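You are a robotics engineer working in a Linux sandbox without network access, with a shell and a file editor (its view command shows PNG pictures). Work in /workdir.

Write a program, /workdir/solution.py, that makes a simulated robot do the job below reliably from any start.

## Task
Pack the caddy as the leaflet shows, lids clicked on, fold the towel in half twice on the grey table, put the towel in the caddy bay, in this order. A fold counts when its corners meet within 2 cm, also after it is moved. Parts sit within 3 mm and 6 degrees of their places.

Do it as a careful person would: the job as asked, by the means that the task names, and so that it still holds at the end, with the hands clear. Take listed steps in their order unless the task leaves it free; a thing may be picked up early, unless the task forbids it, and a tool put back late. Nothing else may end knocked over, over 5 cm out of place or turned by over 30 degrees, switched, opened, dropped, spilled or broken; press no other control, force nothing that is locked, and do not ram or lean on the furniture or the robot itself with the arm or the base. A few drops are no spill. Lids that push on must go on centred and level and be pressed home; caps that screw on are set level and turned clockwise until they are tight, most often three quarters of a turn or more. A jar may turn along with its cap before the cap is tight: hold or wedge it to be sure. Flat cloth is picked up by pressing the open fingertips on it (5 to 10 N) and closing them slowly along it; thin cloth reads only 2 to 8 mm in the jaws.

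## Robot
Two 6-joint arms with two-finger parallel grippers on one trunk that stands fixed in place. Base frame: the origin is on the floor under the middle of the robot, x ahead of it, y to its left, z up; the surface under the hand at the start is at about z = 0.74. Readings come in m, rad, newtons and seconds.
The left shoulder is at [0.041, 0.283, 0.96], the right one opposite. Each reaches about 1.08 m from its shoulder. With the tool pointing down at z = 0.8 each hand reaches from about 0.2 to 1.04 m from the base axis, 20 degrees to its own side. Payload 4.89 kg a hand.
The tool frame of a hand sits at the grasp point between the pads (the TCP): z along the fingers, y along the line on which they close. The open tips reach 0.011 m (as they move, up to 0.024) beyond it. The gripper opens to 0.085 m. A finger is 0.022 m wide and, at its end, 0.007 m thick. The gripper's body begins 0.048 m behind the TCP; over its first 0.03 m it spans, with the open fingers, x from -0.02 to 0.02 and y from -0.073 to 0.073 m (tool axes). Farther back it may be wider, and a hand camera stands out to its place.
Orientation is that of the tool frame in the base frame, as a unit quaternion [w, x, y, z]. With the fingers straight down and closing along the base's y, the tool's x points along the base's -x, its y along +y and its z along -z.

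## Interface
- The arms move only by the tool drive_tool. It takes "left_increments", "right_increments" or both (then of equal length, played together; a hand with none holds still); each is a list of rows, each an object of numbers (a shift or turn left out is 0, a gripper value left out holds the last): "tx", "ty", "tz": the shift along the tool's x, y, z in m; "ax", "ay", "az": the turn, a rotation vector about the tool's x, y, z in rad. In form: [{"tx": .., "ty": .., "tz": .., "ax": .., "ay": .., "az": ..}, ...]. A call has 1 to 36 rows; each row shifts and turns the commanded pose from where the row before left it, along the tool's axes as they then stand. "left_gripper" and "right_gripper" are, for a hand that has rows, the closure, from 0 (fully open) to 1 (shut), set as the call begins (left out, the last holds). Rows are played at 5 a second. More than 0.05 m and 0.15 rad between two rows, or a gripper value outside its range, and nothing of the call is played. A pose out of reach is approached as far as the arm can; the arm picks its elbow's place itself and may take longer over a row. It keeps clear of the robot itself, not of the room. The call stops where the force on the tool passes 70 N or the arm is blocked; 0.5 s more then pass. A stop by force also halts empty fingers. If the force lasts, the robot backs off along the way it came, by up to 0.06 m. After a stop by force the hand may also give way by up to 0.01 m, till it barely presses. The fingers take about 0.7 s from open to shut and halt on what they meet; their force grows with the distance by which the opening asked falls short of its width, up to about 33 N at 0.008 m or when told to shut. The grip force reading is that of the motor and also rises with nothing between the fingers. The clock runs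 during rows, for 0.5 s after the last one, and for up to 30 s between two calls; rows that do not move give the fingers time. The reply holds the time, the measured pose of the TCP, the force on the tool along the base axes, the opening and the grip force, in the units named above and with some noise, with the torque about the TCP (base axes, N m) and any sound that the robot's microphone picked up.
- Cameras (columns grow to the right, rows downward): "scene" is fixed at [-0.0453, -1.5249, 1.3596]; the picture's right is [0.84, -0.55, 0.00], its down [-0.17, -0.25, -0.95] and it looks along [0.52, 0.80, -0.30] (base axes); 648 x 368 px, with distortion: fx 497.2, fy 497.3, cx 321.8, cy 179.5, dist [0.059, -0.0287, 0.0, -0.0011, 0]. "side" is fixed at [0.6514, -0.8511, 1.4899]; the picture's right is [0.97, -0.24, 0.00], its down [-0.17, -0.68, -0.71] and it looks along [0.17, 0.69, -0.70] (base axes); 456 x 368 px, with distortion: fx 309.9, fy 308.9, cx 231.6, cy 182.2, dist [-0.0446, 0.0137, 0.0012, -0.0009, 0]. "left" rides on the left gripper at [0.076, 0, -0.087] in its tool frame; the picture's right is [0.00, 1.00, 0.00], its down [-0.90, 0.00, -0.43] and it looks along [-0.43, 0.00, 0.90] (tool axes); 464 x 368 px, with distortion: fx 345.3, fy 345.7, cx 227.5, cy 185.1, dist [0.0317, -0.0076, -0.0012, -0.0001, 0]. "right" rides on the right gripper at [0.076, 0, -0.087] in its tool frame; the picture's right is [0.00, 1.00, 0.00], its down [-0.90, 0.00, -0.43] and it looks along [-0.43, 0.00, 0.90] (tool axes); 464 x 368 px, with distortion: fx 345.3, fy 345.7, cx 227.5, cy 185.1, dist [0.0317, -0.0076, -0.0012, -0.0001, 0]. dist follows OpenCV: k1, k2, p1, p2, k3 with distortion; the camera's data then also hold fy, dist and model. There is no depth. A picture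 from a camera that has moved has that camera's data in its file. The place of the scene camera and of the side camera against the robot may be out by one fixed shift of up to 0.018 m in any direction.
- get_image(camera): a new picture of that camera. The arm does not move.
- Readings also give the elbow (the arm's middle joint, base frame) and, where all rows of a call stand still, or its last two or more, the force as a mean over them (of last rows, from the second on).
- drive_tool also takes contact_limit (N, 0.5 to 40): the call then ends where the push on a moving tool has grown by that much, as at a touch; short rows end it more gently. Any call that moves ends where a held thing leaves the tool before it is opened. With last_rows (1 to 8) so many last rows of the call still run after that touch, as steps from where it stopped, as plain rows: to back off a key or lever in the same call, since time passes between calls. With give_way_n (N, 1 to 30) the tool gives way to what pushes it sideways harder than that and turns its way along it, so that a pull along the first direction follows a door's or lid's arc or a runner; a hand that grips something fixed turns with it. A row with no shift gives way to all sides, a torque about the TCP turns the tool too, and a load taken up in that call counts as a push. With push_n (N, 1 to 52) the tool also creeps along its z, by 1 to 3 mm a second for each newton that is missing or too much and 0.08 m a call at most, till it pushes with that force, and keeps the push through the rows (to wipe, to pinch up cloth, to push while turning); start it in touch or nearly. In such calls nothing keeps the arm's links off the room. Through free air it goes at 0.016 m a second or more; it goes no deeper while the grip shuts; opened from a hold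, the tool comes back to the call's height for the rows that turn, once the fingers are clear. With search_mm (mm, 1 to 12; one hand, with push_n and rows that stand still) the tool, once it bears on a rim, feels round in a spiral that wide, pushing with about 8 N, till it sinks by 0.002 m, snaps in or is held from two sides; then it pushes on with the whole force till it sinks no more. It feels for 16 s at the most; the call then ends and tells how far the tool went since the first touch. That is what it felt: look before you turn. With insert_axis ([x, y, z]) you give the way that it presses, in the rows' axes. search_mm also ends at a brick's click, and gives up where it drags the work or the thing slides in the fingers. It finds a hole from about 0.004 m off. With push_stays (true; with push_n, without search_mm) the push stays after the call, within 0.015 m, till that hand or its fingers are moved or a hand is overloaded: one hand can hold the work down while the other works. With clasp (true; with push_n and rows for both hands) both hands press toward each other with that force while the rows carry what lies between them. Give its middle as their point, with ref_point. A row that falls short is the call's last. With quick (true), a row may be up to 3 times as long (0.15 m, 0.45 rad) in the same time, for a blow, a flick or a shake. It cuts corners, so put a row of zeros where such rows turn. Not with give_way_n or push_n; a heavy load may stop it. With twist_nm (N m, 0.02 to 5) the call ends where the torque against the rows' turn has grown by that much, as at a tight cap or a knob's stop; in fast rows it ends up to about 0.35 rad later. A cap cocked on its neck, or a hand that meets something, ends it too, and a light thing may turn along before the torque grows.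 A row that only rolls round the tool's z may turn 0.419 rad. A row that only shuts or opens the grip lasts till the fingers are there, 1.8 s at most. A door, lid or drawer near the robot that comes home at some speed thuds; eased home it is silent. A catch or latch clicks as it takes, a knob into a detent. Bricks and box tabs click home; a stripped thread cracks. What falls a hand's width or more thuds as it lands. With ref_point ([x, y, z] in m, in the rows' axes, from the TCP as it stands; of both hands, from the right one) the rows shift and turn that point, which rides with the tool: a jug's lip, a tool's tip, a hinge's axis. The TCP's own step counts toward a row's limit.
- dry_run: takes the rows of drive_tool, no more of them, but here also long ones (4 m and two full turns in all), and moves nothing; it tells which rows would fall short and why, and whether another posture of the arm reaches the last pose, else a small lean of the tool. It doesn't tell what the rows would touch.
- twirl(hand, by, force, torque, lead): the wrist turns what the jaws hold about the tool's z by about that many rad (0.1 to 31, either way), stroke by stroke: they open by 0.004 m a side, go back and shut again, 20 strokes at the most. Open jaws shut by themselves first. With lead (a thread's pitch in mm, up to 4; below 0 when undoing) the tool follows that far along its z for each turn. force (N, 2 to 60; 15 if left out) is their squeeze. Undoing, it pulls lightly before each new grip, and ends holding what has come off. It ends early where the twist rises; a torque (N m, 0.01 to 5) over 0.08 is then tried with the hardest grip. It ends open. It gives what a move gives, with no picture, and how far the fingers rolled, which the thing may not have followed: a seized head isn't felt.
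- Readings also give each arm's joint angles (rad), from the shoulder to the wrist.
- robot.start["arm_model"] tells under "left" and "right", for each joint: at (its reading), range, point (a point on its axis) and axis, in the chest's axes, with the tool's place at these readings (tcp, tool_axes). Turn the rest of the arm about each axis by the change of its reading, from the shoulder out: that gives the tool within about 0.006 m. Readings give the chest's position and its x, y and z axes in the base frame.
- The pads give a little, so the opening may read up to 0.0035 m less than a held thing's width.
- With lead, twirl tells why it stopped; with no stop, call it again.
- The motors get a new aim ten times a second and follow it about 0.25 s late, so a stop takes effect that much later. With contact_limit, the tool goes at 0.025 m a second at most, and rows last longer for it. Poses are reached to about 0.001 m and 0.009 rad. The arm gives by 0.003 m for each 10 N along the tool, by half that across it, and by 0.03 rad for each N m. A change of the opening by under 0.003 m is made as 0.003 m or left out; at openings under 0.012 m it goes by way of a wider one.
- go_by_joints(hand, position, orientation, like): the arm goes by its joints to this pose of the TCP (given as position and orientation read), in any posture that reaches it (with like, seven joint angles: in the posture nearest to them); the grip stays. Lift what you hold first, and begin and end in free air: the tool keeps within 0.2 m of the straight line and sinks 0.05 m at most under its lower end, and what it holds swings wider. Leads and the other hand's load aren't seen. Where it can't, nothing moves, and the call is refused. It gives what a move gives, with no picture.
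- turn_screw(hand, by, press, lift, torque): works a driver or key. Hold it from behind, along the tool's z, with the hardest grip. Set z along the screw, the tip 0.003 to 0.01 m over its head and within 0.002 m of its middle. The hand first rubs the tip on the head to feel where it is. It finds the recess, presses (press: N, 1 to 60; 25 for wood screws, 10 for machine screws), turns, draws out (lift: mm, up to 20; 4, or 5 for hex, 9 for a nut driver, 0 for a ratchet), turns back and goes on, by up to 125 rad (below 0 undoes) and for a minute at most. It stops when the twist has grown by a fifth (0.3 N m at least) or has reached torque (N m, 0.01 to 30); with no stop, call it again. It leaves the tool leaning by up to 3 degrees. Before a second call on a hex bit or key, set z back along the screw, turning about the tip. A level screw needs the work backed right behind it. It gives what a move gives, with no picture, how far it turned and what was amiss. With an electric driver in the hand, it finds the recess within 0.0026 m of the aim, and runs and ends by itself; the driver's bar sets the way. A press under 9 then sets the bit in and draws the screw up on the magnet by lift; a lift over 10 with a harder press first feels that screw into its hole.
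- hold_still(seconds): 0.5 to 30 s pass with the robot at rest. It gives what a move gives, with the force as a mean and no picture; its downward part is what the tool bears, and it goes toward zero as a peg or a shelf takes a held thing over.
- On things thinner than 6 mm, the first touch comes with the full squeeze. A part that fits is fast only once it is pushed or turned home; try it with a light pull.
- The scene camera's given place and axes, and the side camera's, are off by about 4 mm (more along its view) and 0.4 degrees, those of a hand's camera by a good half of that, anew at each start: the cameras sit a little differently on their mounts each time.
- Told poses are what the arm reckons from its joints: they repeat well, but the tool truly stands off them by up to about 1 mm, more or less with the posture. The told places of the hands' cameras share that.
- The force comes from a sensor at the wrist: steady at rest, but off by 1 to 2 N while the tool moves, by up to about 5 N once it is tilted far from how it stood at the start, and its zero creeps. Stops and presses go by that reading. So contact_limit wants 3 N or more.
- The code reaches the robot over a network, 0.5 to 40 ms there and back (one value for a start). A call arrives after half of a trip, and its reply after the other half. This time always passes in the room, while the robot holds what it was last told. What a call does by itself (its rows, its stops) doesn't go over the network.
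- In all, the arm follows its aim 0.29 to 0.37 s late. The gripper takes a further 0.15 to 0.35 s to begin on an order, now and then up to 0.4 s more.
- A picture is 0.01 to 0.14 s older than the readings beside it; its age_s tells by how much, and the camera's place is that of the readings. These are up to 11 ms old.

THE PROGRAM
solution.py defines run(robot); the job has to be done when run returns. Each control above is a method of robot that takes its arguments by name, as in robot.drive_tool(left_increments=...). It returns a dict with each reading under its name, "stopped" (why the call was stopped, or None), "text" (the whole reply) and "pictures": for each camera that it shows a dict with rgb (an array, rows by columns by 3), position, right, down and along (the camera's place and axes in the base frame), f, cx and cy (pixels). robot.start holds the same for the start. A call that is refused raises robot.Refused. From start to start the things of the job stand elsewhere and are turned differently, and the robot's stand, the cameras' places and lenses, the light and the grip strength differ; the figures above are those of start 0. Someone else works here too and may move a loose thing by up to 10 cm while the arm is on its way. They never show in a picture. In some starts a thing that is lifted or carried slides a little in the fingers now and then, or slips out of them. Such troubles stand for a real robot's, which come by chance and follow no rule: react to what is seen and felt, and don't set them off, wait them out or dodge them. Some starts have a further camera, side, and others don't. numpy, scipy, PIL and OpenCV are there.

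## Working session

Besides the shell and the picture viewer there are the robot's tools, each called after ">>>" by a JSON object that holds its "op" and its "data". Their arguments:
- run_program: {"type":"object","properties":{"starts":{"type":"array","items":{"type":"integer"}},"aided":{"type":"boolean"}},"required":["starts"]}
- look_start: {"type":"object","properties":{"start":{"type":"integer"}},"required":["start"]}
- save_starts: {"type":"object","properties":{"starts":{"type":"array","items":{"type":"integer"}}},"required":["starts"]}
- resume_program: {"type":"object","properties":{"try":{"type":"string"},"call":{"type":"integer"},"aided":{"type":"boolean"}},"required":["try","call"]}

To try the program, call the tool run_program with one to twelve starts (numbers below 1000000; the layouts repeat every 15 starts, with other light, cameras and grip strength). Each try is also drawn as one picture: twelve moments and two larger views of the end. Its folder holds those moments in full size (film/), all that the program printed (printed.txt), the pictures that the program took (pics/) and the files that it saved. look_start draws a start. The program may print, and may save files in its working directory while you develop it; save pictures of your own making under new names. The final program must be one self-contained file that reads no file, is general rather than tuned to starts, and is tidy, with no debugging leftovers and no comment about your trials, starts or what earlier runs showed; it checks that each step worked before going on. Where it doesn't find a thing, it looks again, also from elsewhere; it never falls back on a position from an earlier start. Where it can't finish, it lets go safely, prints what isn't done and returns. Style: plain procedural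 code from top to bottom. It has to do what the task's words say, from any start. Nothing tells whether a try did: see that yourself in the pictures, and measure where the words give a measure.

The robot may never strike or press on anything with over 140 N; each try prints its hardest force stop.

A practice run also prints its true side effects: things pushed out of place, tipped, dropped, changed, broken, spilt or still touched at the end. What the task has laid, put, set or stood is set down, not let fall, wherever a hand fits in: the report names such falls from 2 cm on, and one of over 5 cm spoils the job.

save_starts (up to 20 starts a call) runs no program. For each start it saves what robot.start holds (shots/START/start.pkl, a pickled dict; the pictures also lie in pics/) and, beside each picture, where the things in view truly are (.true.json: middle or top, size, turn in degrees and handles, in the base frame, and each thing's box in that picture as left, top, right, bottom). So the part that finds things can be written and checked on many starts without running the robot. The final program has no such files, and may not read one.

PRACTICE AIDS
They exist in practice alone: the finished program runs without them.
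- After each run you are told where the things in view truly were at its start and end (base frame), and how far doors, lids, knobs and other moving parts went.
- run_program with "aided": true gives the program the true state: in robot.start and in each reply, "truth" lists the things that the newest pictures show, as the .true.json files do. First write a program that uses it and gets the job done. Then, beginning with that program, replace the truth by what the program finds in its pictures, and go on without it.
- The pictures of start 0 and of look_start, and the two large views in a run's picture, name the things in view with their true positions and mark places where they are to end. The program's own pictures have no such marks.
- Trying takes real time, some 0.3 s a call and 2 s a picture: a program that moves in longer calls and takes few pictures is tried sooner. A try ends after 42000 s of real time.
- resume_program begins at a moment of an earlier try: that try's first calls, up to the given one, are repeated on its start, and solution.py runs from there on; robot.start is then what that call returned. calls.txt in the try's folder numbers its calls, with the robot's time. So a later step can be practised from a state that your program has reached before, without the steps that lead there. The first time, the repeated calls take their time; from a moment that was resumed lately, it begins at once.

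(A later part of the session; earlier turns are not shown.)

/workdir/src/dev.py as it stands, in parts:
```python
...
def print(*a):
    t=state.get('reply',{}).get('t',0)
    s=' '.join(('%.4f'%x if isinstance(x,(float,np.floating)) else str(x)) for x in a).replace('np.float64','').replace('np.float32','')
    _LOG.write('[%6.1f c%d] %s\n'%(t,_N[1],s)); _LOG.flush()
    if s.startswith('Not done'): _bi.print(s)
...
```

```bash
cd /workdir; md5sum solution.py final.py final_033.py; cat > ev33.py <<'E'
import numpy as np
D={144:([.714,-.498],[[.842,-.429],[.843,-.496],[.844,-.564]],[.69,-.663],[[.842,-.395],[.842,-.463],[.845,-.53],[.844,-.598]],[[0.772,-0.61,0.759],[0.771,-0.606,0.753],[0.774,-0.603,0.747],[0.774,-0.608,0.767]]),
145:([.73,-.34],[[.861,-.276],[.858,-.344],[.856,-.412]],[.701,-.503],[[.86,-.241],[.859,-.311],[.857,-.378],[.856,-.446]],[[0.783,-0.455,0.758],[0.783,-0.443,0.752],[0.784,-0.446,0.747],[0.782,-0.447,0.775]]),
146:([.737,-.308],[[.863,-.235],[.865,-.302],[.868,-.371]],[.717,-.473],[[.861,-.201],[.865,-.269],[.867,-.337],[.869,-.405]],[[0.797,-0.407,0.77],[0.799,-0.408,0.747],[0.796,-0.413,0.752],[0.797,-0.406,0.761]]),
147:([.72,-.371],[[.84,-.288],[.847,-.356],[.856,-.423]],[.714,-.537],[[.835,-.255],[.844,-.322],[.852,-.388],[.858,-.456]],[[0.788,-0.475,0.759],[0.792,-0.468,0.754],[0.793,-0.468,0.747],[0.788,-0.462,0.775]]),
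148:([.731,-.451],[[.858,-.38],[.859,-.448],[.862,-.516]],[.709,-.614],[[.857,-.345],[.859,-.414],[.859,-.482],[.862,-.549]],[[0.796,-0.55,0.747],[0.792,-0.551,0.771],[0.794,-0.556,0.758],[0.794,-0.551,0.753]]),
149:([.719,-.31],[[.846,-.238],[.848,-.306],[.85,-.374]],[.699,-.474],[[.844,-.205],[.847,-.272],[.849,-.34],[.851,-.408]],[[0.79,-0.404,0.753],[0.787,-0.411,0.756],[0.787,-0.411,0.762],[0.788,-0.417,0.751]]),
150:([.73,-.371],[[.865,-.317],[.857,-.385],[.85,-.453]],[.685,-.53],[[.868,-.283],[.862,-.351],[.854,-.418],[.846,-.486]],[[0.769,-0.488,0.758],[0.772,-0.485,0.753],[0.775,-0.481,0.747],[0.773,-0.482,0.774]]),
151:([.729,-.416],[[.863,-.358],[.858,-.426],[.852,-.494]],[.69,-.576],[[.865,-.324],[.861,-.392],[.854,-.458],[.85,-.528]],[[0.778,-0.522,0.759],[0.78,-0.519,0.752],[0.782,-0.524,0.747],[0.777,-0.52,0.774]]),
153:([.735,-.447],[[.861,-.374],[.864,-.441],[.866,-.509]],[.716,-.611],[[.86,-.338],[.861,-.408],[.865,-.475],[.867,-.544]],[[0.798,-0.554,0.76],[0.798,-0.547,0.753],[0.8,-0.546,0.747],[0.796,-0.546,0.776]]),
154:([.735,-.448],[[.863,-.38],[.864,-.448],[.863,-.516]],[.711,-.612],[[.863,-.345],[.863,-.413],[.863,-.481],[.864,-.55]],[[0.788,-0.557,0.761],[0.792,-0.553,0.756],[0.793,-0.555,0.747],[0.79,-0.547,0.776]]),
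155:([.74,-.31],[[.869,-.242],[.869,-.31],[.869,-.378]],[.713,-.474],[[.869,-.208],[.87,-.276],[.869,-.343],[.868,-.413]],[[0.797,-0.408,0.768],[0.801,-0.412,0.747],[0.793,-0.415,0.752],[0.79,-0.412,0.761]])}
for s,(bay,dv,w,b,c) in D.items():
    bay,dv,w,b,c=map(np.array,(bay,dv,w,b,c))
    v=dv[0]-dv[2]; v/=np.linalg.norm(v); u=np.array([v[1],-v[0]]); m=dv.mean(0)
    be=[np.linalg.norm(b[k]-m-(1.5-k)*.068*v)*1000 for k in range(4)]
    we=np.linalg.norm(w-(m+(-.0253-.1286)*u-.1635*v))*1000
    d=c[:,None]-c
    print(s,'bottles',np.round(be,1),'watch %.1f'%we,'corners xy %.0f  3d %.0f'%(1000*np.linalg.norm(d[...,:2],axis=-1).max(),1000*np.linalg.norm(d,axis=-1).max()))
E
python3 ev33.py; ls runs/033_start153 runs/033_start153/film; ls runs/033_start153/pics | tail -12; cat src/e_towel.py
```

```text
6c33226e32c07ce0c7e727df230d66d5  solution.py
6c33226e32c07ce0c7e727df230d66d5  final.py
6c33226e32c07ce0c7e727df230d66d5  final_033.py
144 bottles [0.8 0.8 1.5 0.6] watch 1.8 corners xy 7  3d 21
145 bottles [2.3 1.1 0.1 1.4] watch 2.8 corners xy 12  3d 28
146 bottles [0.6 1.  0.5 0.4] watch 1.4 corners xy 7  3d 23
147 bottles [0.9 0.3 1.5 1.9] watch 0.9 corners xy 13  3d 29
148 bottles [1.1 0.3 1.7 1.2] watch 2.6 corners xy 6  3d 24
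149 bottles [1.4 0.  0.  0. ] watch 0.1 corners xy 13  3d 13
150 bottles [0.8 1.  0.9 0.4] watch 1.6 corners xy 9  3d 27
151 bottles [0.9 0.6 2.1 0.6] watch 1.2 corners xy 6  3d 28
153 bottles [1.4 1.5 0.3 0.9] watch 0.6 corners xy 8  3d 29
154 bottles [1.1 1.1 1.1 0.7] watch 1.6 corners xy 10  3d 30
155 bottles [0.  1.  1.  1.4] watch 2.2 corners xy 11  3d 22
runs/033_start153:
calls.txt
film
film.png
pics
printed.txt
solution.py

runs/033_start153/film:
00_0s.png
01_39s.png
02_66s.png
03_105s.png
04_133s.png
05_191s.png
06_243s.png
07_334s.png
08_417s.png
09_574s.png
10_673s.png
11_783s.png
435_left.json
435_left.png
436_right.json
436_right.png
441_right.json
441_right.png
450_right.json
450_right.png
468_right.json
468_right.png
479_right.json
479_right.png
# ---------------------------------------------------------------- handling cloth

def cloth_pose(hand, point, height, yaw, lean=(0.0, 0.0), opening=0.004):
    """The pose with the fingertips at a height over a table point, leaning outward as far as the reach needs."""
    pose = np.array([*point[:2], TABLE + height, *lean, yaw])
    outward = unit(pose[:2] - PAN_AXIS[hand][:2])
    for _ in range(50):
        if spare_reach(hand, backed(pose, tip_reach(opening))) >= 0.012:
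            break
        pose[3:5] += DEGREE * outward
    return within_reach(hand, backed(pose, tip_reach(opening)), 0.008)


def level_pose(point, height, roll, opening):
    """The nearly level pose, one finger over the other, with the lower fingertip at a height over a table point."""
    middle = np.array([*point, TABLE + height]) + opening / 2 * np.array([np.cos(LEVEL), 0.0, np.sin(LEVEL)])
    return backed(np.array([*middle, LEVEL, 0.0, roll]), tip_reach(opening))


def holding_hem(hem, roll, layers=0, opening=AJAR):
    """The pose of a hand that has the towel's hem between its fingers, over so many layers of cloth."""
    return level_pose(hem + (HEM_DEPTH, 0.0), 0.0105 + layers * LAYER, roll, opening)


def over(hand, height):
    """The hand's pose with the fingertips at least this high."""
    return cloth_pose(hand, tips_of(hand), max(height, tips_of(hand)[2] - TABLE), pose_of(hand)[5])


def stand_by(hand):
    """Where a hand waits while the other works on the towel."""
    return pose_at((0.47, state["middle"] + 0.05 + SIDE[hand] * 0.4, 1.02), -SIDE[hand] * 55 * DEGREE, 20 * DEGREE)


def alone(hand, *poses, opening=FULL_OPENING):
    """Bring one empty hand through poses over the towel while the other stands by."""
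    other = HANDS[hand == "left"]
    move_hands({hand: [over(hand, 0.2), *poses], other: [over(other, 0.2)] + [stand_by(other)] * len(poses)},
               openings={hand: opening, other: FULL_OPENING}, rest=1)


def survey(hand, point, height, tilt=0.0):
    """One hand's view of the towel from over a point."""
    alone(hand, cloth_pose(hand, np.array(point), height, 0.0, (tilt, 0.0)))
    return look(hand)


def nudge(hand, spot, by):
    """Draw the towel away from the robot, or toward it, with a fingertip."""
    alone(hand, *(cloth_pose(hand, spot, height, 0.0) for height in (0.07, 0.03)), opening=0.0)
    feel(hand, cloth_pose(hand, spot, -0.001, 0.0), 4.0)
    follow({hand: [shifted(pose_of(hand), (by, 0.0, 0.0))]}, step=0.006, push_n=5)


def edge_near(hand, point, way, aside):
    """Where the hand's camera sees the towel's edge stand out farthest against a direction, near a point."""
    points, seen = towel_outline(look(hand))
    ahead, across = relative((*point, bearing(way)), points).T
    near = seen & (np.abs(ahead) < 0.045) & (np.abs(across) < aside)
    if not near.any():
        raise Trouble("the towel isn't where it was seen")
    return points[near & (ahead < ahead[near].min() + 0.0015)].mean(0)


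def pinch(hand, point, way, about, bite, aside=0.03):
    """Pinch the towel at a point of its edge: one finger holds it down while the other sweeps the edge up against it.

    The way leads into the cloth, and the hand's yaw stays near the one given.
    """
    opening, yaw = bite + 0.016, about + wrapped(bearing(way) - np.pi / 2 - about, np.pi)
    move(hand, over(hand, 0.13), cloth_pose(hand, point, 0.13, yaw), opening=FULL_OPENING, rest=1)
    edge = edge_near(hand, point, way, aside)
    note("close look", (edge - point) * 1000)

    def jaws(width, height, tilt=0.0):
        return cloth_pose(hand, edge + (bite - width / 2 * np.cos(tilt)) * way, height - width / 2 * np.sin(tilt),
                          yaw, tilt * way, width)

    move(hand, jaws(opening, 0.06), jaws(opening, 0.04), opening=opening)
    if not feel(hand, jaws(opening, 0.016), 6.0, 0.005):
        feel(hand, jaws(opening, -0.001), 6.0, 0.003)
    thick = tips_of(hand)[2] - TABLE
    note("pressed", thick, reading(hand, "force"))
    for width in np.linspace(opening, 0.0, 5)[int(thick < 0.0045):]:
        tilt = np.arcsin(np.clip((thick - 0.002) / (width + 0.007), 0.0, 0.4))
        follow({hand: [jaws(width, thick, tilt)]}, rest=1, push_n=7, openings={hand: width})
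    state["pinching"].add(hand)
    peek("pinched")
    check_grips()


def take_hem(hems, rolls, opening):
    """Grip the towel by its faces where its hem overhangs the table: the lower finger goes under it and lifts it."""
    edge, paths = state["edge"] - 0.005, {}
    for hand, (x, y) in hems.items():
        stops = ((x - 0.04, 0.03), (x - 0.035, -0.034), (edge, -0.034))
        paths[hand] = [over(hand, 0.12), cloth_pose(hand, (edge - 0.02, y), 0.14, rolls[hand], (LEVEL / 2, 0.0)),
                       *(level_pose((ahead, y), height, rolls[hand], opening) for ahead, height in stops)]
    move_hands(paths, openings=dict.fromkeys(hems, opening), step=0.03, rest=1)
    peek("under")
    move_hands({hand: [level_pose((edge, hem[1]), 0.0105, rolls[hand], opening),
                       holding_hem(hem, rolls[hand], opening=opening)] for hand, hem in hems.items()}, step=0.012)
    wait(hems, 1, AJAR)
    move_hands({hand: [holding_hem(hem, rolls[hand])] for hand, hem in hems.items()})
    wait(hems, 1, 0.0)
    state["pinching"] |= set(hems)
    peek("clasped", list(hems))
    check_grips()


def leave_hem(hands):
    state["pinching"] -= set(hands)
    wait(hands, 1, AJAR)
    peek("opened")
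    move_hands({hand: [shifted(pose_of(hand), (-0.055, 0.0, 0.0))] for hand in hands}, step=0.014)


def check_grips():
    note("holding", [(hand, reading(hand, "opening"), reading(hand, "force")) for hand in state["pinching"]])
    if any(reading(hand, "opening") < 0.001 for hand in state["pinching"]):
        raise Trouble("the towel isn't in the fingers")


def haul(paths, step=0.04, rest=0):
    """Move the hands that hold the towel."""
    if not follow(paths, step=step, rest=rest):
        raise Trouble("the towel slipped or caught: " + state["reply"]["stopped"])
    check_grips()


def unpinch(hands, away=(0.0, 0.0, 0.03), opening=0.05):
    state["pinching"] -= set(hands)
    wait(hands, 1, opening)
    move_hands({hand: [shifted(pose_of(hand), away)] for hand in hands}, step=0.015)


def lay_off():
    """Lay the towel on the table from whichever hand still holds it."""
    holding = [hand for hand in HANDS if hand in state["pinching"] and reading(hand, "opening") > 0.001][:1]
    for hand in state["pinching"] - set(holding):
        set_jaws(hand, 0.05)
    state["pinching"] = set(holding)
    for hand in holding:
        other, y = HANDS[hand == "left"], state["middle"]
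        move(other, over(other, 0.2), stand_by(other))
        move(hand, over(hand, 0.5), cloth_pose(hand, (0.76, y - 0.04), 0.5, 0.0),
             cloth_pose(hand, (0.76, y + 0.22), 0.03, 0.0))
        unpinch([hand])


def abreast(span, y, yaws, stops):
    """Paths for both hands side by side; each stop is an x, a height and a tilt away from the robot."""
    return {hand: [cloth_pose(hand, (x, y + SIDE[hand] * span / 2), height, yaw * DEGREE, (tilt * DEGREE, 0.0))
                   for x, height, tilt in stops] for hand, yaw in zip(HANDS, yaws)}


def drape(span, drop, y, yaws, hems, height):
    """Holding two corners a span apart, let the towel hang before the table, then draw it out over the edge.

    The hems are the x at which its lower end is to lie, on the left and on the right.
    """
    haul({hand: [over(hand, 0.12)] for hand in HANDS})
    edge, top = state["edge"], max(drop + 0.03, 0.34)
    haul(abreast(span, y, yaws, [(edge + 0.05, top, 0), (edge - 0.08, top, 0), (edge - 0.08, drop - 0.1, 0)]), rest=1)
    peek("hang2")
    haul({hand: abreast(span, y, yaws, [(edge + 0.1, drop / 2.5, 0), (hem + drop - 0.05, height + 0.02, 0),
                                        (hem + drop, height, 0)])[hand] for hand, hem in zip(HANDS, hems)}, 0.035)
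    peek("draped")


# ---------------------------------------------------------------- spreading the towel

def pull_out(points):
    """Lift the towel out of the caddy by its middle and lay it on the table."""
    caddy = state["caddy"]
    spot = placed(caddy, np.clip(relative(caddy, points.mean(0)), (-0.05, -0.085), (0.02, 0.085)))
    alone("right", *(cloth_pose("right", spot, height, caddy[2]) for height in (0.25, 0.08)), opening=0.06)
    feel("right", cloth_pose("right", spot, 0.004, caddy[2], opening=0.06), 6.0)
    for width in (0.04, 0.02, 0.0):
        wait(["right"], 2, width, push_n=7)
    state["pinching"].add("right")
    haul({"right": [over("right", 0.08), cloth_pose("right", spot - (0.04, 0.0), 0.5, 0.0)]}, 0.02)
    lay_off()


def inward(points, tip):
    """The way into the cloth from a corner of its outline."""
    return unit(unit(points[np.abs(length(points - tip) - 0.03) < 0.005] - tip).mean(0))


def flaw(corner):
    """How unlike a flat corner of the towel a corner of its outline is."""
    return abs(corner["angle"] - 88 * DEGREE) / 3 + 150 * corner["crooked"]


def first_corner(points, seen):
    """The tip to take the towel up by, and the way into the cloth: a flat corner, well in reach and not yet tried.

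    One that hangs over the table's edge is drawn onto the table.
    """
    edge = state["edge"]

    def cost(corner):
        x, tried = corner["tip"][0], sum(length(corner["tip"] - tip) < 0.03 for tip in state["tried"])
        return flaw(corner) + 0.3 * (x < edge + 0.008) + 15 * max(0.0, x - 0.9) + 0.5 * tried

    for _ in range(3):
        corners = towel_corners(points, seen)
        note("heap corners", [(corner["tip"], round(corner["angle"] / DEGREE), round(flaw(corner), 2), round(cost(corner), 2)) for corner in sorted(corners, key=cost)])
        tip = min(corners, key=cost)["tip"] if corners else points[np.argmax(points[:, 1])]
        if tip[0] > edge + 0.008:
            state["tried"].append(tip)
            return tip, inward(points, tip)
        nudge("left", np.maximum(tip + 0.12 * inward(points, tip), (edge + 0.03, -np.inf)), edge + 0.045 - tip[0])
        note("dragged", tip)
        points, seen = towel_outline(survey("left", (edge + 0.03, points[:, 1].mean()), 0.48))
    raise Trouble("no corner of the towel comes to lie on the table")


def trail():
    """Let the towel hang from the left hand and draw it out along the table; gives its outline and its trailing end."""
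    y, here = state["middle"] + 0.06, tips_of("left")
    move("right", stand_by("right"))
    haul({"left": [over("left", 0.06), cloth_pose("left", (0.72, here[1] - 0.08), DIAGONAL + 0.01, 0.0),
                   cloth_pose("left", (0.7, y - 0.18), DIAGONAL + 0.01, 0.0)]}, rest=3)
    haul({"left": [cloth_pose("left", (0.7, y - 0.16), DIAGONAL - 0.05, 0.0),
                   cloth_pose("left", (0.72, y - 0.07), DIAGONAL - 0.08, 0.0),
                   cloth_pose("left", (0.8, y + 0.25), 0.11, 0.0), cloth_pose("left", (0.82, y + 0.32), 0.04, 0.0)]})
    move("right", cloth_pose("right", (0.66, y - 0.07), 0.28, 0.0), rest=1)
    points, seen = towel_outline(look("right"))
    peek("trailed")
    return points, points[np.argmax(length(points - tips_of("left")[:2]) * seen)]


def lay_triangle(points, tip):
    """With the trailing end in the right hand, drape the towel over its diagonal.

    Gives its outline then, and the corners that lie clear on the robot's side of the diagonal, from the left hand on.
    """
    span = DIAGONAL - 2 * BITE - 0.018
    pinch("right", tip, inward(points, tip), 30 * DEGREE, BITE)
    drape(span, 0.21, state["middle"] + span / 2 - 0.11, (-30, 30), [state["edge"] + 0.05] * 2, 0.012)
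    unpinch(["right"])
    held = tips_of("left")
    haul({"left": [cloth_pose("left", held, 0.02, 0.0, (0.0, -20 * DEGREE))],
          "right": [cloth_pose("right", (0.66, held[1] - 0.24), 0.28, 0.0)]}, rest=1)
    wait(["right"], 1, FULL_OPENING)
    points, seen = towel_outline(look("right"))
    note("triangle corners", [(corner["tip"], length(corner["tip"] - held[:2]), round(corner["angle"] / DEGREE), round(flaw(corner), 2)) for corner in towel_corners(points, seen)])
    tips = [corner["tip"] for corner in towel_corners(points, seen) if flaw(corner) < 0.4
            and abs(corner["angle"] - np.pi / 2) < 12 * DEGREE
            and state["edge"] + 0.008 < corner["tip"][0] < held[0] - 0.1]
    return points, sorted(tips, key=lambda tip: length(tip - held[:2]))


def spread(points, seen):
    """Find two corners across the towel, from them the two of a short side, and lay it out by those.

    The short side must belong to the triangle's upper flap; under that flap it is bent and looks shorter.
    """
    tip, way = first_corner(points, seen)
    for _ in range(5):
        pinch("left", tip, way, 45 * DEGREE, BITE)
        points, tip = trail()
        note("trail length", length(tip - tips_of("left")[:2]), tip)
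        if length(tip - tips_of("left")[:2]) > DIAGONAL - BITE - 0.04:
            points, tips = lay_triangle(points, tip)
            note("beneath", [length(tip - tips_of("left")[:2]) for tip in tips])
            if tips and 0.228 < length(tips[0] - tips_of("left")[:2]) < 0.27:
                break
            points, tip = (points, tips[-1]) if tips else trail()
        way = inward(points, tip)
        unpinch(["left"])
        move("right", stand_by("right"))
    else:
        raise Trouble("can't make out a short side of the towel")
    inset, hem = BITE / np.sqrt(2), state["edge"] - OVERHANG - 0.002
    pinch("right", tips[0], inward(points, tips[0]), 60 * DEGREE, BITE)
    drape(TOWEL_WIDTH - 2 * inset - 0.006, TOWEL_LENGTH - inset, state["middle"], (60, 70), (hem - 0.014, hem), 0.012)
    unpinch(HANDS)


# ---------------------------------------------------------------- folding

def lies_open(points):
    """Whether the towel lies spread out, with a short side along the table's edge."""
    left, right = (points[np.argmax(points @ (-1, SIDE[hand]))] for hand in HANDS)
    area = cv2.contourArea(points.astype(np.float32)) / (TOWEL_LENGTH * TOWEL_WIDTH)
    note("near corners", left, right, length(left - right), "area", area)
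    off = np.abs((left + right) / 2 - (state["edge"] - OVERHANG, state["middle"]))
    return (area > 0.72 and abs(length(left - right) - TOWEL_WIDTH + 0.01) < 0.03 and abs(left[0] - right[0]) < 0.045
            and np.all(off < (0.06, 0.05)))


def overhanging_corners():
    """See to it that the near hem of the open towel hangs flat and a little over the table's edge; gives its corners.

    It is seen aslant from the front, so that a hem that droops looks as long as it is.
    """
    edge = state["edge"]
    for allowed in (0.007, 0.007, 0.009, 0.011, 0.013, 0.013):
        outline = towel_outline(survey("right", (edge - 0.16, state["middle"] + 0.005), 0.22, 15 * DEGREE))
        corners = {hand: square_corner(*outline, (-1, SIDE[hand])) + (0.005, 0.0) for hand in HANDS}
        note("hem corners", corners)
        peek("hem", ["right"])
        misses = np.array([edge - OVERHANG - 0.008 - corners[hand][0] for hand in HANDS])
        if max(np.abs(misses).max(), np.ptp(misses)) < allowed:
            if max(missing_tip(*outline, (-1, SIDE[hand])) for hand in HANDS) > 0.0175:
                raise Trouble("a corner of the towel is turned in")
            return corners
        for hand, miss in zip(HANDS, misses):
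            if abs(miss) > 0.0035:
                leading = max(edge + (0.3 if miss > 0 else 0.02 - miss), corners[hand][0] + 0.02)
                nudge(hand, (leading, corners[hand][1] - SIDE[hand] * 0.03), miss)
    raise Trouble("the towel's hem doesn't come to lie over the table's edge")


def first_fold():
    """Take the near corners, draw the towel out by them, and bring them back over the other two."""
    corners = overhanging_corners()
    y, edge, span = state["middle"], state["edge"], TOWEL_WIDTH - 2 * HEM_INSET
    take_hem({hand: corners[hand] - (0.0, SIDE[hand] * HEM_INSET) for hand in HANDS}, ROLLS, 0.065)
    longer = np.zeros(2)
    for allowed in (0.006, 0.008, 0.011):
        drape(span, TOWEL_LENGTH - HEM_DEPTH - 0.008, y, (-90, 90), edge - OVERHANG + 0.008 + longer, 0.035)
        haul(abreast(span, y, (-90, 90), [(edge + 0.3, 0.07, 0), (edge + 0.2, 0.125, 0), (edge + 0.125, 0.125, 0),
                                          (edge + 0.06, 0.1, 15), (edge + 0.015, 0.055, 40)]), 0.03, 1)
        seen = [(*towel_outline(look(hand)), (-1, SIDE[hand])) for hand in HANDS]
        if max(missing_tip(*corner) for corner in seen) > 0.013:
            raise Trouble("a corner of the towel is turned in")
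        left, right = lower = np.array([square_corner(*corner, 0.03) for corner in seen])
        note("lower corners", lower.tolist())
        peek("back")
        misses = edge - OVERHANG - lower[:, 0]
        longer += np.clip(misses, -0.03, 0.03)
        if (max(np.abs(misses).max(), np.ptp(misses)) < allowed
                and abs(left[1] - right[1] - TOWEL_WIDTH - 0.003) < 0.014):
            break
    else:
        raise Trouble("the towel doesn't come to lie straight")
    y, xs = right[1] + TOWEL_WIDTH / 2 + 0.001, lower[:, 0] + 0.002 - np.clip(longer, -0.008, 0.008)
    haul({hand: [holding_hem(np.array([x, y + SIDE[hand] * span / 2]), ROLLS[hand], 1)] for hand, x in zip(HANDS, xs)},
         0.015, 1)
    peek("over")
    leave_hem(HANDS)


def folded_corners(view, folds, facing=0.0, z=TABLE + LAYER):
    """Check the folded towel and give its outline's corners: near right, far right, far left, near left.

    Its hems lie at the near end when one faces along the heading given.
    """
    points, seen = towel_outline(view, z)
    frame = (0.0, 0.0, facing + wrapped(cv2.minAreaRect(points.astype(np.float32))[2] * DEGREE - facing, np.pi / 2))
    corners = placed(frame, [square_corner(relative(frame, points), seen, way)
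                             for way in ((-1, -1), (1, -1), (1, 1), (-1, 1))])
    sides, width = length(corners - np.roll(corners, -1, 0)), TOWEL_WIDTH / folds
    ways = unit(corners[[1, 3]] - corners[0])
    ledges = [ledge(view, z, corners[0], *pair) for pair in (ways, ways[::-1])]
    note("rectangle", sides, "ledges", np.array(ledges), "angle", wrapped(frame[2] - facing) / DEGREE)
    if np.any(np.abs(sides - (0.213, width + 0.008, 0.213, width - 0.007)) > (0.02, 0.025, 0.02, 0.03)):
        raise Trouble("the towel isn't folded in half")
    if np.hypot(*ledges) > 0.018:
        raise Trouble("the towel's corners don't meet")
    return corners


def second_fold(corners):
    """Turn the left half of the folded towel over onto the right half, like a page."""
    near_right, far_right, far_left, near_left = corners
    leftward, away = unit(near_left - near_right), unit(far_left - near_left)
    inset, depth = 0.036, 0.022
    move("right", over("right", 0.3))
    take_hem({"left": near_left - inset * leftward}, {"left": np.pi / 2}, 0.07)
    if reading("left", "opening") > 0.00525:
        leave_hem(["left"])
        inset += 0.016
        take_hem({"left": near_left - inset * leftward}, {"left": np.pi / 2}, 0.07)
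    for bite in (0.04, 0.046, 0.052):
        pinch("right", far_left - depth * away, -leftward, 0.0, bite, 0.006)
        if reading("right", "opening") > 0.0055:
            break
        unpinch(["right"], opening=bite + 0.025)
    else:
        raise Trouble("can't pinch both layers of the towel")
    goals = {"left": holding_hem(near_right + (inset + 0.008) * leftward - 0.004 * away, -np.pi / 2, 2),
             "right": cloth_pose("right", far_right - depth * away + (bite - 0.005) * leftward, 0.024,
                                 pose_of("right")[5], 15 * DEGREE * leftward)}
    paths = {}
    for hand, goal in goals.items():
        start = pose_of(hand)
        bow = np.array([-0.008 * (hand == "right"), 0.0, 0.39 * abs(goal[1] - start[1]), 0.0, 0.0, 0.0])
        paths[hand] = []
        for angle in np.linspace(0, np.pi, 13)[1:]:
            pose = start + (1 - np.cos(angle)) / 2 * (goal - start) + np.sin(angle) * bow
            pose[5] = start[5] + angle / np.pi * (goal - start)[5]
            paths[hand].append(pose)
    haul(paths, rest=1)
    peek("over")
    unpinch(["right"], (*(-0.055 * leftward), 0.02), bite + 0.01)
    move("right", over("right", 0.15))
    peek("far let go", ["right"])
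    leave_hem(["left"])


def stow_towel(corners):
    """Take the folded towel by its hem and draw it over the wall into the bay, the same side up."""
    caddy, inset = state["caddy"], 0.03
    take_hem({"right": corners[0] + inset * unit(corners[3] - corners[0])}, {"right": -np.pi / 2}, 0.08)
    if reading("right", "opening") < 0.0079:
        raise Trouble("not all four layers of the towel reach its corner")
    y, lean = tips_of("right")[1], 40 * DEGREE * heading(caddy[2] + np.pi / 2)

    def in_bay(along, height, share):
        point = placed(caddy, (TOWEL_WIDTH / 4 - 0.005 - inset, along))
        return cloth_pose("right", point, height, caddy[2], share * lean)

    low = 0.02
    while clearance(obstacles(), "right", in_bay(-0.073, low, 1.0), 0.032) < 0.003:
        low += 0.002
    note("low", low)
    haul({"right": [cloth_pose("right", (state["edge"] + 0.025, y), 0.09, -np.pi / 2, (45 * DEGREE, 0.0)),
                    cloth_pose("right", (state["edge"] + 0.085, y), 0.21, -np.pi / 2),
                    in_bay(max(relative(caddy, (0.7, y))[1], 0.22), 0.22, 0.0)]}, 0.03, 1)
    stops = [(0.19, 0.2, 0.2), (0.1, 0.16, 0.6), (0.03, 0.12, 0.9), (-0.04, low + 0.025, 1.0), (-0.073, low, 1.0)]
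    haul({"right": [in_bay(*stop) for stop in stops]}, 0.02, 1)
    peek("in bay")
    state["pinching"] = set()
    wait(["right"], 1, 0.032)
    move("right", raised(backed(pose_of("right"), 0.05), 0.005), step=0.012)
    view = view_from(pose_at((*placed(caddy, (0.095, -0.09)), 1.06), caddy[2], -20 * DEGREE))
    peek("end", ["right"])
    folded_corners(view, 2, caddy[2] + np.pi / 2, TABLE + 4 * LAYER)
    if np.any(np.abs(relative(caddy, towel_outline(view, TABLE + 4 * LAYER)[0])) > (0.106, 0.146)):
        raise Trouble("the towel hangs over the bay's wall")


def towel_on_table():
    """See where the towel lies, and get it out of the caddy if it is in there; gives the y of its middle."""
    for hand in sorted(HANDS, key=lambda hand: -tips_of(hand)[2]):
        lookout = overview_pose(hand) if hand == "left" else above_caddy()
        move(hand, over(hand, 0.2), lookout, opening=FULL_OPENING, rest=1)
    points = find_towel(look("right"), 0.01)
    if points is not None and np.all(np.abs(relative(state["caddy"], points)) < (0.085, 0.13), axis=1).sum() > 15:
        pull_out(points)
        peek("pulled out")
        return state["middle"] + 0.05
    points = find_towel(look("left"), 0.01)
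    if points is None:
        points = search_for("towel", lambda view: find_towel(view, 0.01))
    return points[:, 1].mean()


def fold_and_stow():
    state["middle"] = y = max(0.02, placed(state["caddy"], [(-0.096, 0.1375), (0.165, 0.1375)])[:, 1].max() + 0.24)
    state.update(towel=[], tried=[])
    x = state["edge"] + 0.03
    for setbacks in range(9):
        try:
            lay_off()
            outline = towel_outline(survey("left", (x, towel_on_table()), 0.48))
            peek("survey", ["left"])
            if setbacks % 3 == 2 or not lies_open(outline[0]):
                spread(*outline)
                if not lies_open(towel_outline(survey("left", (x, y), 0.48))[0]):
                    raise Trouble("the towel doesn't lie open")
            first_fold()
            view = survey("right", (x, y), 0.24)
            peek("fold1", ["right"])
            second_fold(folded_corners(view, 1))
            view = survey("right", (x, y - 0.12), 0.2)
            peek("fold2", ["right"])
            stow_towel(folded_corners(view, 2))
            return
        except Trouble as trouble:
            print("Trying again:", trouble)
    raise Trouble("gave up on the towel after several tries")
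```

View /workdir/runs/033_start152/film.png

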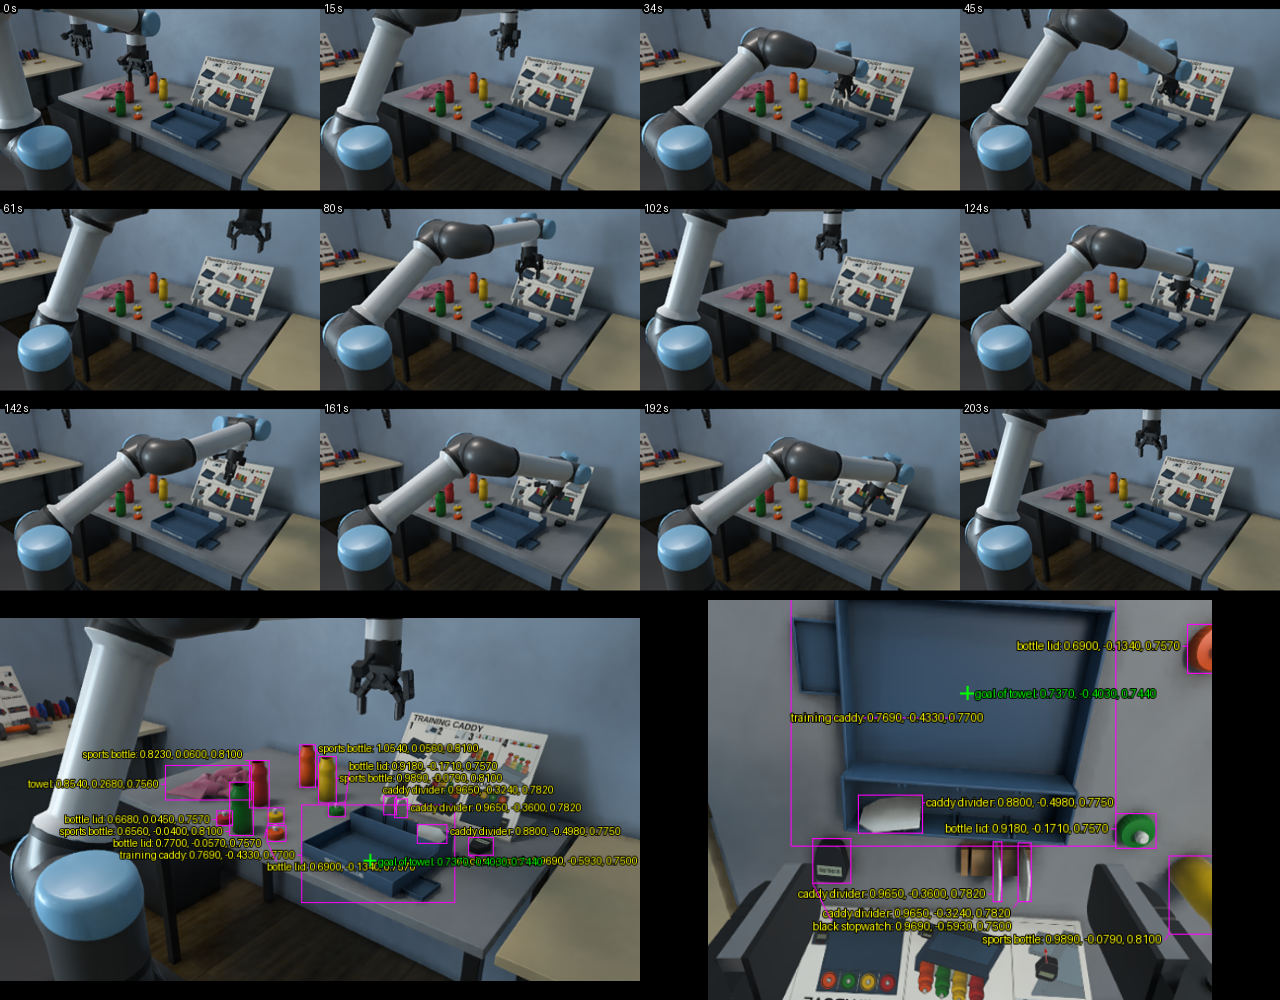

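View /workdir/runs/033_start153/film.png

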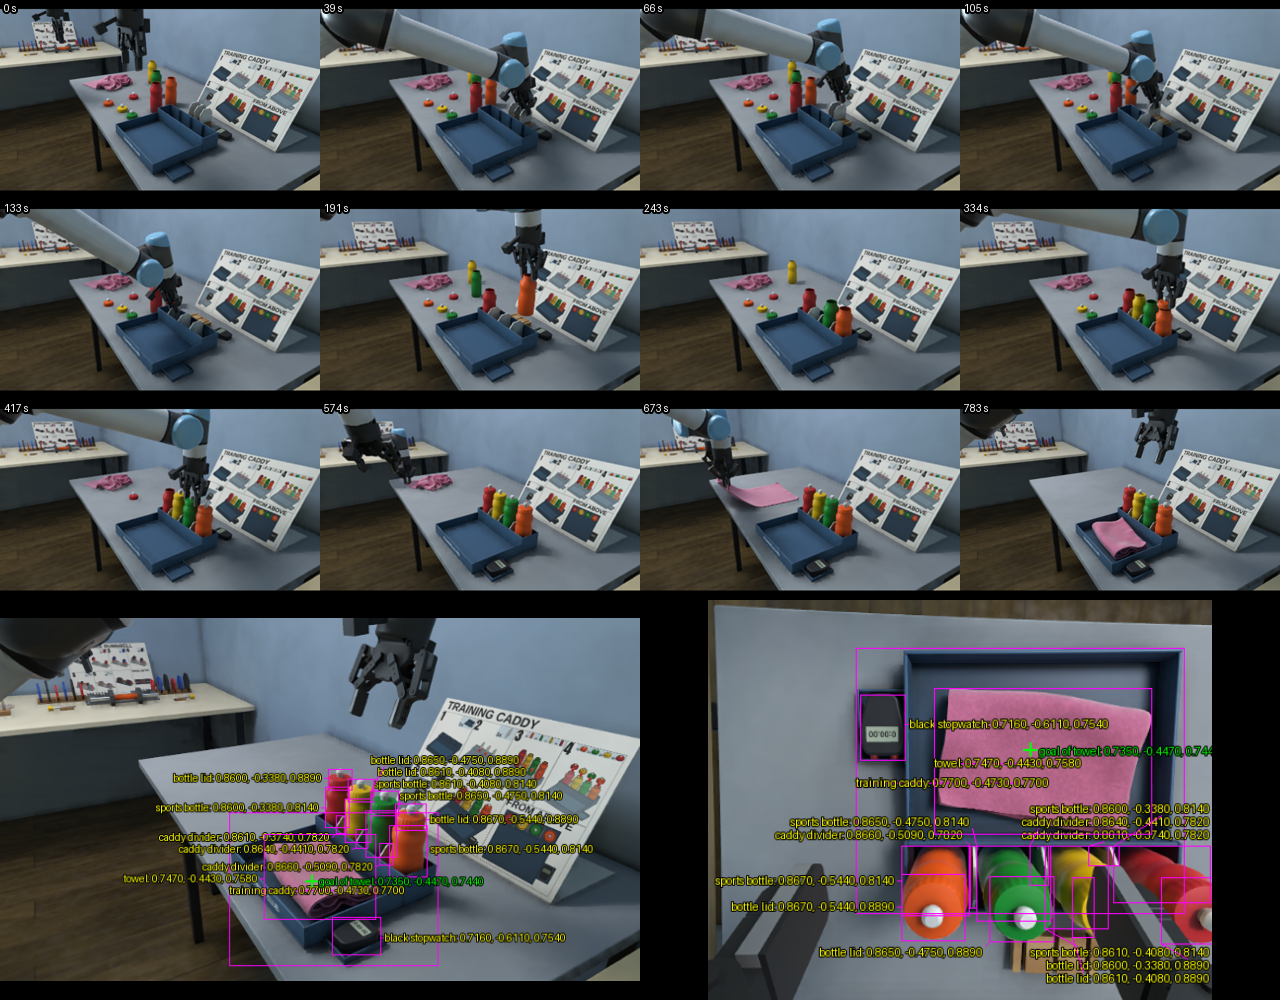

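```bash
cd /workdir; python3 - <<'E'
import cv2, numpy as np, glob
out=[]
for s in (153,154,147,149,146,144):
    f=sorted(glob.glob('runs/033_start%d/film/*.png'%s))[-1]
    im=cv2.imread(f); h=cv2.cvtColor(im,cv2.COLOR_BGR2HSV)
    m=((h[...,0]>160)&(h[...,0]<176)&(h[...,1]>50)&(h[...,1]<170)).astype(np.uint8); m=cv2.morphologyEx(m,cv2.MORPH_OPEN,np.ones((5,5)))
    n,l,st,c=cv2.connectedComponentsWithStats(m); k=1+np.argmax(st[1:,4]); x,y=c[k].astype(int)
    crop=cv2.getRectSubPix(im,(150,110),(float(x+8),float(y+8)))
    o=cv2.resize(crop,None,fx=3.4,fy=3.4,interpolation=cv2.INTER_CUBIC); o=np.clip(o*1.4,0,255).astype(np.uint8); cv2.putText(o,str(s),(5,20),0,.7,(255,255,255),2); out.append(o); print(im.shape)
cv2.imwrite('v/curl.png',np.vstack([np.hstack(out[:3]),np.hstack(out[3:])]))
E
grep -h "PEEK \(fold1\|fold2\|in bay\|end\|far let go\|over\|clasped\)" runs/025_start12[0-4]/log.txt | cut -c1-190 | head -50; tail -22 runs/033_start153/calls.txt
```

```text
(400, 640, 3)
(400, 640, 3)
(400, 640, 3)
(400, 640, 3)
(400, 640, 3)
(400, 640, 3)
[ 159.0 c106] PEEK clasped [[583, 157, 30], [579, -108, 31], [972, -110, 28], [957, 142, 17]] d [265, 472, 375, 393, 453, 253] open 0.9100 top 46 tips [[601, 130, 23], [597, -81, 23]]
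[ 160.4 c101] PEEK clasped [[576, 151, 32], [578, -117, 27], [949, -110, 26], [981, 145, 16]] d [268, 455, 405, 371, 481, 257] open 0.9300 top 40 tips [[599, 123, 23], [601, -90, 23]]
[ 287.9 c180] PEEK clasped [[986, 141, 7], [972, -94, 18], [579, -122, 24], [578, 142, 30]] d [236, 485, 409, 394, 459, 264] open 0.9400 top 39 tips [[597, 117, 23], [598, -94, 23]]
[ 306.0 c191] PEEK over [[585, 159, -5], [585, -111, -8], [594, -108, 33], [590, 152, 37]] d [270, 270, 43, 42, 267, 260] open 0.5000 top 37 tips [[611, 126, 29], [613, -79, 29]]
[ 532.1 c327] PEEK clasped [[577, 150, 29], [576, -115, 29], [982, -100, 11], [981, 141, 17]] d [265, 476, 404, 407, 479, 241] open 0.9500 top 41 tips [[595, 122, 23], [595, -88, 23]]
[ 550.3 c338] PEEK over [[590, 150, 37], [590, -111, 35], [585, -117, -8], [581, 151, -3]] d [261, 271, 41, 44, 265, 268] open 0.5200 top 37 tips [[611, 122, 29], [612, -83, 28]]
[ 558.9 c344] PEEK fold1 [[580, 154, 4], [581, -114, 0], [585, -117, -8], [582, 154, -6]] d [268, 271, 10, 9, 268, 271] open 0.5200 top 14 tips []
[ 573.9 c353] PEEK clasped [[593, 150, 33], [580, -112, 0], [584, -116, -8], [590, 147, 29]] d [264, 269, 6, 10, 261, 266] open 0.5100 top 33 tips [[611, 123, 23]]
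[ 597.8 c367] PEEK over [[587, -99, 39], [581, -114, 0], [585, -117, -8], [594, -101, 52]] d [42, 50, 15, 9, 55, 63] open 0.2500 top 52 tips [[606, -77, 33], [765, -88, 22]]
[ 602.4 c371] PEEK far let go [[587, -99, 39], [581, -114, 0], [585, -117, -8], [594, -104, 49]] d [42, 50, 13, 9, 52, 59] open 0.2600 top 49 tips [[606, -77, 33]]
[ 610.9 c377] PEEK fold2 [[578, -106, 14], [580, -114, 1], [585, -117, -8], [584, -114, 29]] d [15, 26, 18, 11, 28, 37] open 0.2600 top 41 tips []
[ 628.4 c385] PEEK clasped [[579, -111, 34], [585, -113, 26], [590, -117, 20], [585, -116, 42]] d [10, 19, 11, 9, 16, 23] open 0.2500 top 46 tips [[608, -90, 23]]
[ 640.1 c388] PEEK in bay [[779, -511, 62], [782, -512, 51], [786, -511, 42], [783, -507, 64]] d [11, 21, 6, 10, 14, 23] open 0.2500 top 64 tips [[759, -490, 39]]
[ 647.2 c393] PEEK end [[781, -524, 20], [783, -524, 11], [787, -521, 7], [777, -518, 38]] d [9, 15, 19, 6, 28, 33] open 0.2600 top 44 tips []
[ 292.4 c183] PEEK clasped [[588, 168, 25], [577, -98, 32], [960, -102, 16], [944, 143, 25]] d [266, 460, 357, 383, 439, 246] open 0.8600 top 60 tips [[605, 139, 23], [601, -71, 23]]
[ 479.9 c295] PEEK clasped [[952, 132, 8], [963, -76, 17], [569, -104, 32], [579, 162, 31]] d [208, 451, 375, 395, 452, 266] open 0.8800 top 61 tips [[598, 135, 23], [592, -78, 23]]
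[ 526.2 c324] PEEK over [[583, 168, -4], [580, -106, -9], [584, -99, 40], [598, 160, 38]] d [274, 271, 45, 50, 271, 259] open 0.5100 top 40 tips [[621, 133, 29], [612, -73, 29]]
[ 787.2 c482] PEEK clasped [[955, -107, 27], [963, 130, 36], [580, 144, 27], [586, -124, 37]] d [237, 451, 370, 383, 455, 268] open 0.8700 top 37 tips [[600, 114, 24], [602, -97, 23]]
[ 804.7 c493] PEEK over [[584, -116, -5], [579, 158, -1], [591, 154, 35], [596, -110, 44]] d [274, 273, 51, 38, 272, 264] open 0.5100 top 44 tips [[613, 123, 28], [613, -83, 28]]
[ 812.8 c499] PEEK fold1 [[584, -116, -4], [580, 158, -3], [578, 155, 3], [584, -115, 19]] d [274, 271, 23, 7, 274, 271] open 0.5200 top 24 tips []
[ 827.4 c508] PEEK clasped [[584, -114, -6], [592, 151, 30], [587, 152, 36], [583, -113, 19]] d [268, 269, 25, 8, 264, 266] open 0.5100 top 36 tips [[610, 125, 23]]
[ 849.7 c522] PEEK over [[583, -115, -4], [596, -107, 48], [584, -99, 42], [584, -114, 19]] d [54, 49, 23, 16, 32, 27] open 0.2400 top 50 tips [[609, -77, 33], [766, -87, 21]]
[ 853.7 c526] PEEK far let go [[584, -115, -4], [594, -107, 46], [584, -99, 42], [584, -114, 19]] d [52, 49, 23, 13, 30, 27] open 0.2500 top 46 tips [[608, -77, 33]]
[ 862.0 c532] PEEK fold2 [[584, -114, -6], [585, -120, 19], [577, -110, 17], [581, -115, 12]] d [26, 24, 18, 13, 9, 8] open 0.2500 top 40 tips []
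[ 135.6 c93] PEEK clasped [[580, 156, 30], [589, -112, 32], [970, -108, 21], [984, 140, 16]] d [268, 471, 405, 381, 469, 248] open 0.9300 top 44 tips [[599, 128, 24], [605, -81, 23]]
[ 274.2 c179] PEEK clasped [[938, 151, 15], [973, -104, 27], [581, -113, 21], [581, 152, 29]] d [258, 444, 357, 392, 468, 265] open 0.9000 top 36 tips [[601, 125, 23], [601, -85, 23]]
[ 291.7 c190] PEEK over [[584, 159, -8], [579, -113, 0], [589, -108, 26], [585, 153, 36]] d [272, 269, 44, 28, 268, 261] open 0.5000 top 37 tips [[606, 125, 29], [610, -81, 28]]
[ 556.7 c355] PEEK clasped [[981, -101, 13], [983, 139, 16], [576, 154, 22], [582, -110, 36]] d [240, 479, 400, 407, 472, 264] open 0.9400 top 36 tips [[597, 126, 24], [597, -84, 23]]
[ 574.3 c366] PEEK over [[585, -115, -9], [581, 158, -5], [586, 152, 29], [596, -105, 46]] d [273, 270, 57, 35, 268, 258] open 0.5100 top 46 tips [[608, 124, 28], [609, -82, 28]]
[ 582.6 c372] PEEK fold1 [[585, -115, -9], [582, 158, -7], [578, 155, 4], [579, -111, 16]] d [273, 270, 26, 12, 270, 266] open 0.5100 top 16 tips []
[ 597.2 c381] PEEK clasped [[583, -114, -8], [589, 152, 22], [591, 149, 36], [578, -110, 15]] d [268, 267, 24, 14, 262, 260] open 0.5000 top 36 tips [[608, 124, 23]]
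[ 620.9 c395] PEEK over [[585, -115, -8], [595, -102, 54], [587, -97, 40], [579, -111, 16]] d [64, 51, 25, 17, 42, 29] open 0.2400 top 54 tips [[606, -75, 33], [765, -84, 22]]
[ 625.6 c399] PEEK far let go [[584, -115, -7], [595, -104, 53], [586, -97, 39], [580, -111, 15]] d [62, 49, 23, 18, 41, 28] open 0.2500 top 53 tips [[606, -75, 33]]
[ 634.1 c405] PEEK fold2 [[584, -115, -8], [585, -118, 24], [578, -105, 15], [579, -112, 12]] d [32, 26, 21, 17, 15, 8] open 0.2500 top 41 tips []
[ 651.2 c413] PEEK clasped [[590, -114, 21], [594, -114, 45], [585, -108, 33], [589, -112, 28]] d [24, 14, 7, 16, 18, 8] open 0.2500 top 45 tips [[607, -87, 23]]
[ 663.3 c416] PEEK in bay [[800, -536, 42], [797, -520, 64], [792, -530, 55], [795, -527, 48]] d [27, 16, 12, 14, 18, 8] open 0.2400 top 64 tips [[772, -519, 39]]
[ 669.2 c421] PEEK end [[803, -547, 7], [800, -539, 30], [789, -544, 21], [798, -544, 17]] d [25, 20, 12, 15, 14, 10] open 0.2500 top 49 tips []
[ 146.9 c98] PEEK clasped [[577, 147, 28], [585, -119, 33], [971, -105, 23], [983, 142, 16]] d [266, 468, 406, 386, 476, 247] open 0.9000 top 49 tips [[598, 119, 23], [603, -90, 24]]
[ 292.1 c187] PEEK clasped [[988, 148, 15], [977, -96, 16], [577, -97, 31], [581, 167, 31]] d [244, 479, 408, 400, 476, 264] open 0.9200 top 38 tips [[602, 141, 23], [596, -70, 24]]
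[ 311.2 c198] PEEK over [[581, 157, -3], [583, -115, -3], [593, -109, 37], [595, 150, 38]] d [272, 269, 44, 42, 268, 259] open 0.5000 top 38 tips [[617, 124, 29], [616, -82, 28]]
[ 559.7 c349] PEEK clasped [[578, 147, 21], [582, -119, 31], [977, -96, 22], [989, 134, 7]] d [266, 467, 411, 396, 480, 231] open 0.9200 top 49 tips [[598, 119, 23], [600, -93, 23]]
[ 577.3 c360] PEEK over [[595, 151, 28], [590, -110, 37], [584, -116, -8], [579, 156, -4]] d [261, 270, 36, 46, 269, 272] open 0.5200 top 37 tips [[615, 122, 28], [611, -84, 28]]
[ 585.6 c366] PEEK fold1 [[580, 154, 2], [576, -113, 9], [585, -116, -9], [580, 156, -5]] d [267, 270, 7, 20, 269, 272] open 0.5200 top 14 tips []
[ 601.4 c375] PEEK clasped [[586, 154, 29], [575, -111, 9], [583, -114, -9], [587, 149, 24]] d [266, 271, 7, 20, 261, 265] open 0.5100 top 34 tips [[609, 123, 23]]
[ 624.6 c389] PEEK over [[583, -104, 35], [576, -115, 9], [585, -118, -9], [591, -107, 50]] d [29, 46, 17, 20, 44, 60] open 0.2400 top 52 tips [[605, -78, 33], [763, -87, 22]]
[ 628.6 c393] PEEK far let go [[582, -104, 35], [577, -115, 9], [585, -118, -9], [589, -109, 45]] d [29, 46, 13, 20, 38, 55] open 0.2500 top 48 tips [[604, -78, 33]]
[ 637.1 c399] PEEK fold2 [[574, -110, 14], [576, -115, 9], [585, -118, -8], [582, -118, 21]] d [7, 26, 13, 19, 14, 29] open 0.2500 top 40 tips []
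[ 653.9 c407] PEEK clasped [[578, -121, 33], [586, -115, 28], [589, -118, 22], [586, -122, 44]] d [11, 16, 14, 7, 17, 23] open 0.2600 top 45 tips [[605, -91, 24]]
[ 665.8 c410] PEEK in bay [[799, -542, 64], [795, -539, 55], [798, -541, 46], [798, -532, 67]] d [10, 18, 10, 10, 14, 23] open 0.2400 top 67 tips [[770, -524, 41]]
[ 671.6 c415] PEEK end [[797, -561, 21], [794, -556, 14], [797, -555, 7], [793, -557, 27]] d [9, 15, 8, 8, 13, 20] open 0.2500 top 44 tips []
407 724.9 s drive_tool
408 726.2 s drive_tool
409 734.2 s drive_tool
410 735.1 s drive_tool
411 736.6 s drive_tool
412 738.1 s drive_tool
413 739.4 s drive_tool
414 740.7 s drive_tool
415 742.2 s drive_tool
416 747.9 s drive_tool
417 747.9 s get_image
418 754.2 s drive_tool
419 755.9 s drive_tool
420 761.6 s drive_tool
421 762.5 s drive_tool
422 765.1 s drive_tool
423 770.6 s drive_tool
424 777.1 s drive_tool
425 778.6 s drive_tool
426 780.3 s drive_tool
427 783.4 s drive_tool
428 783.4 s get_image
```

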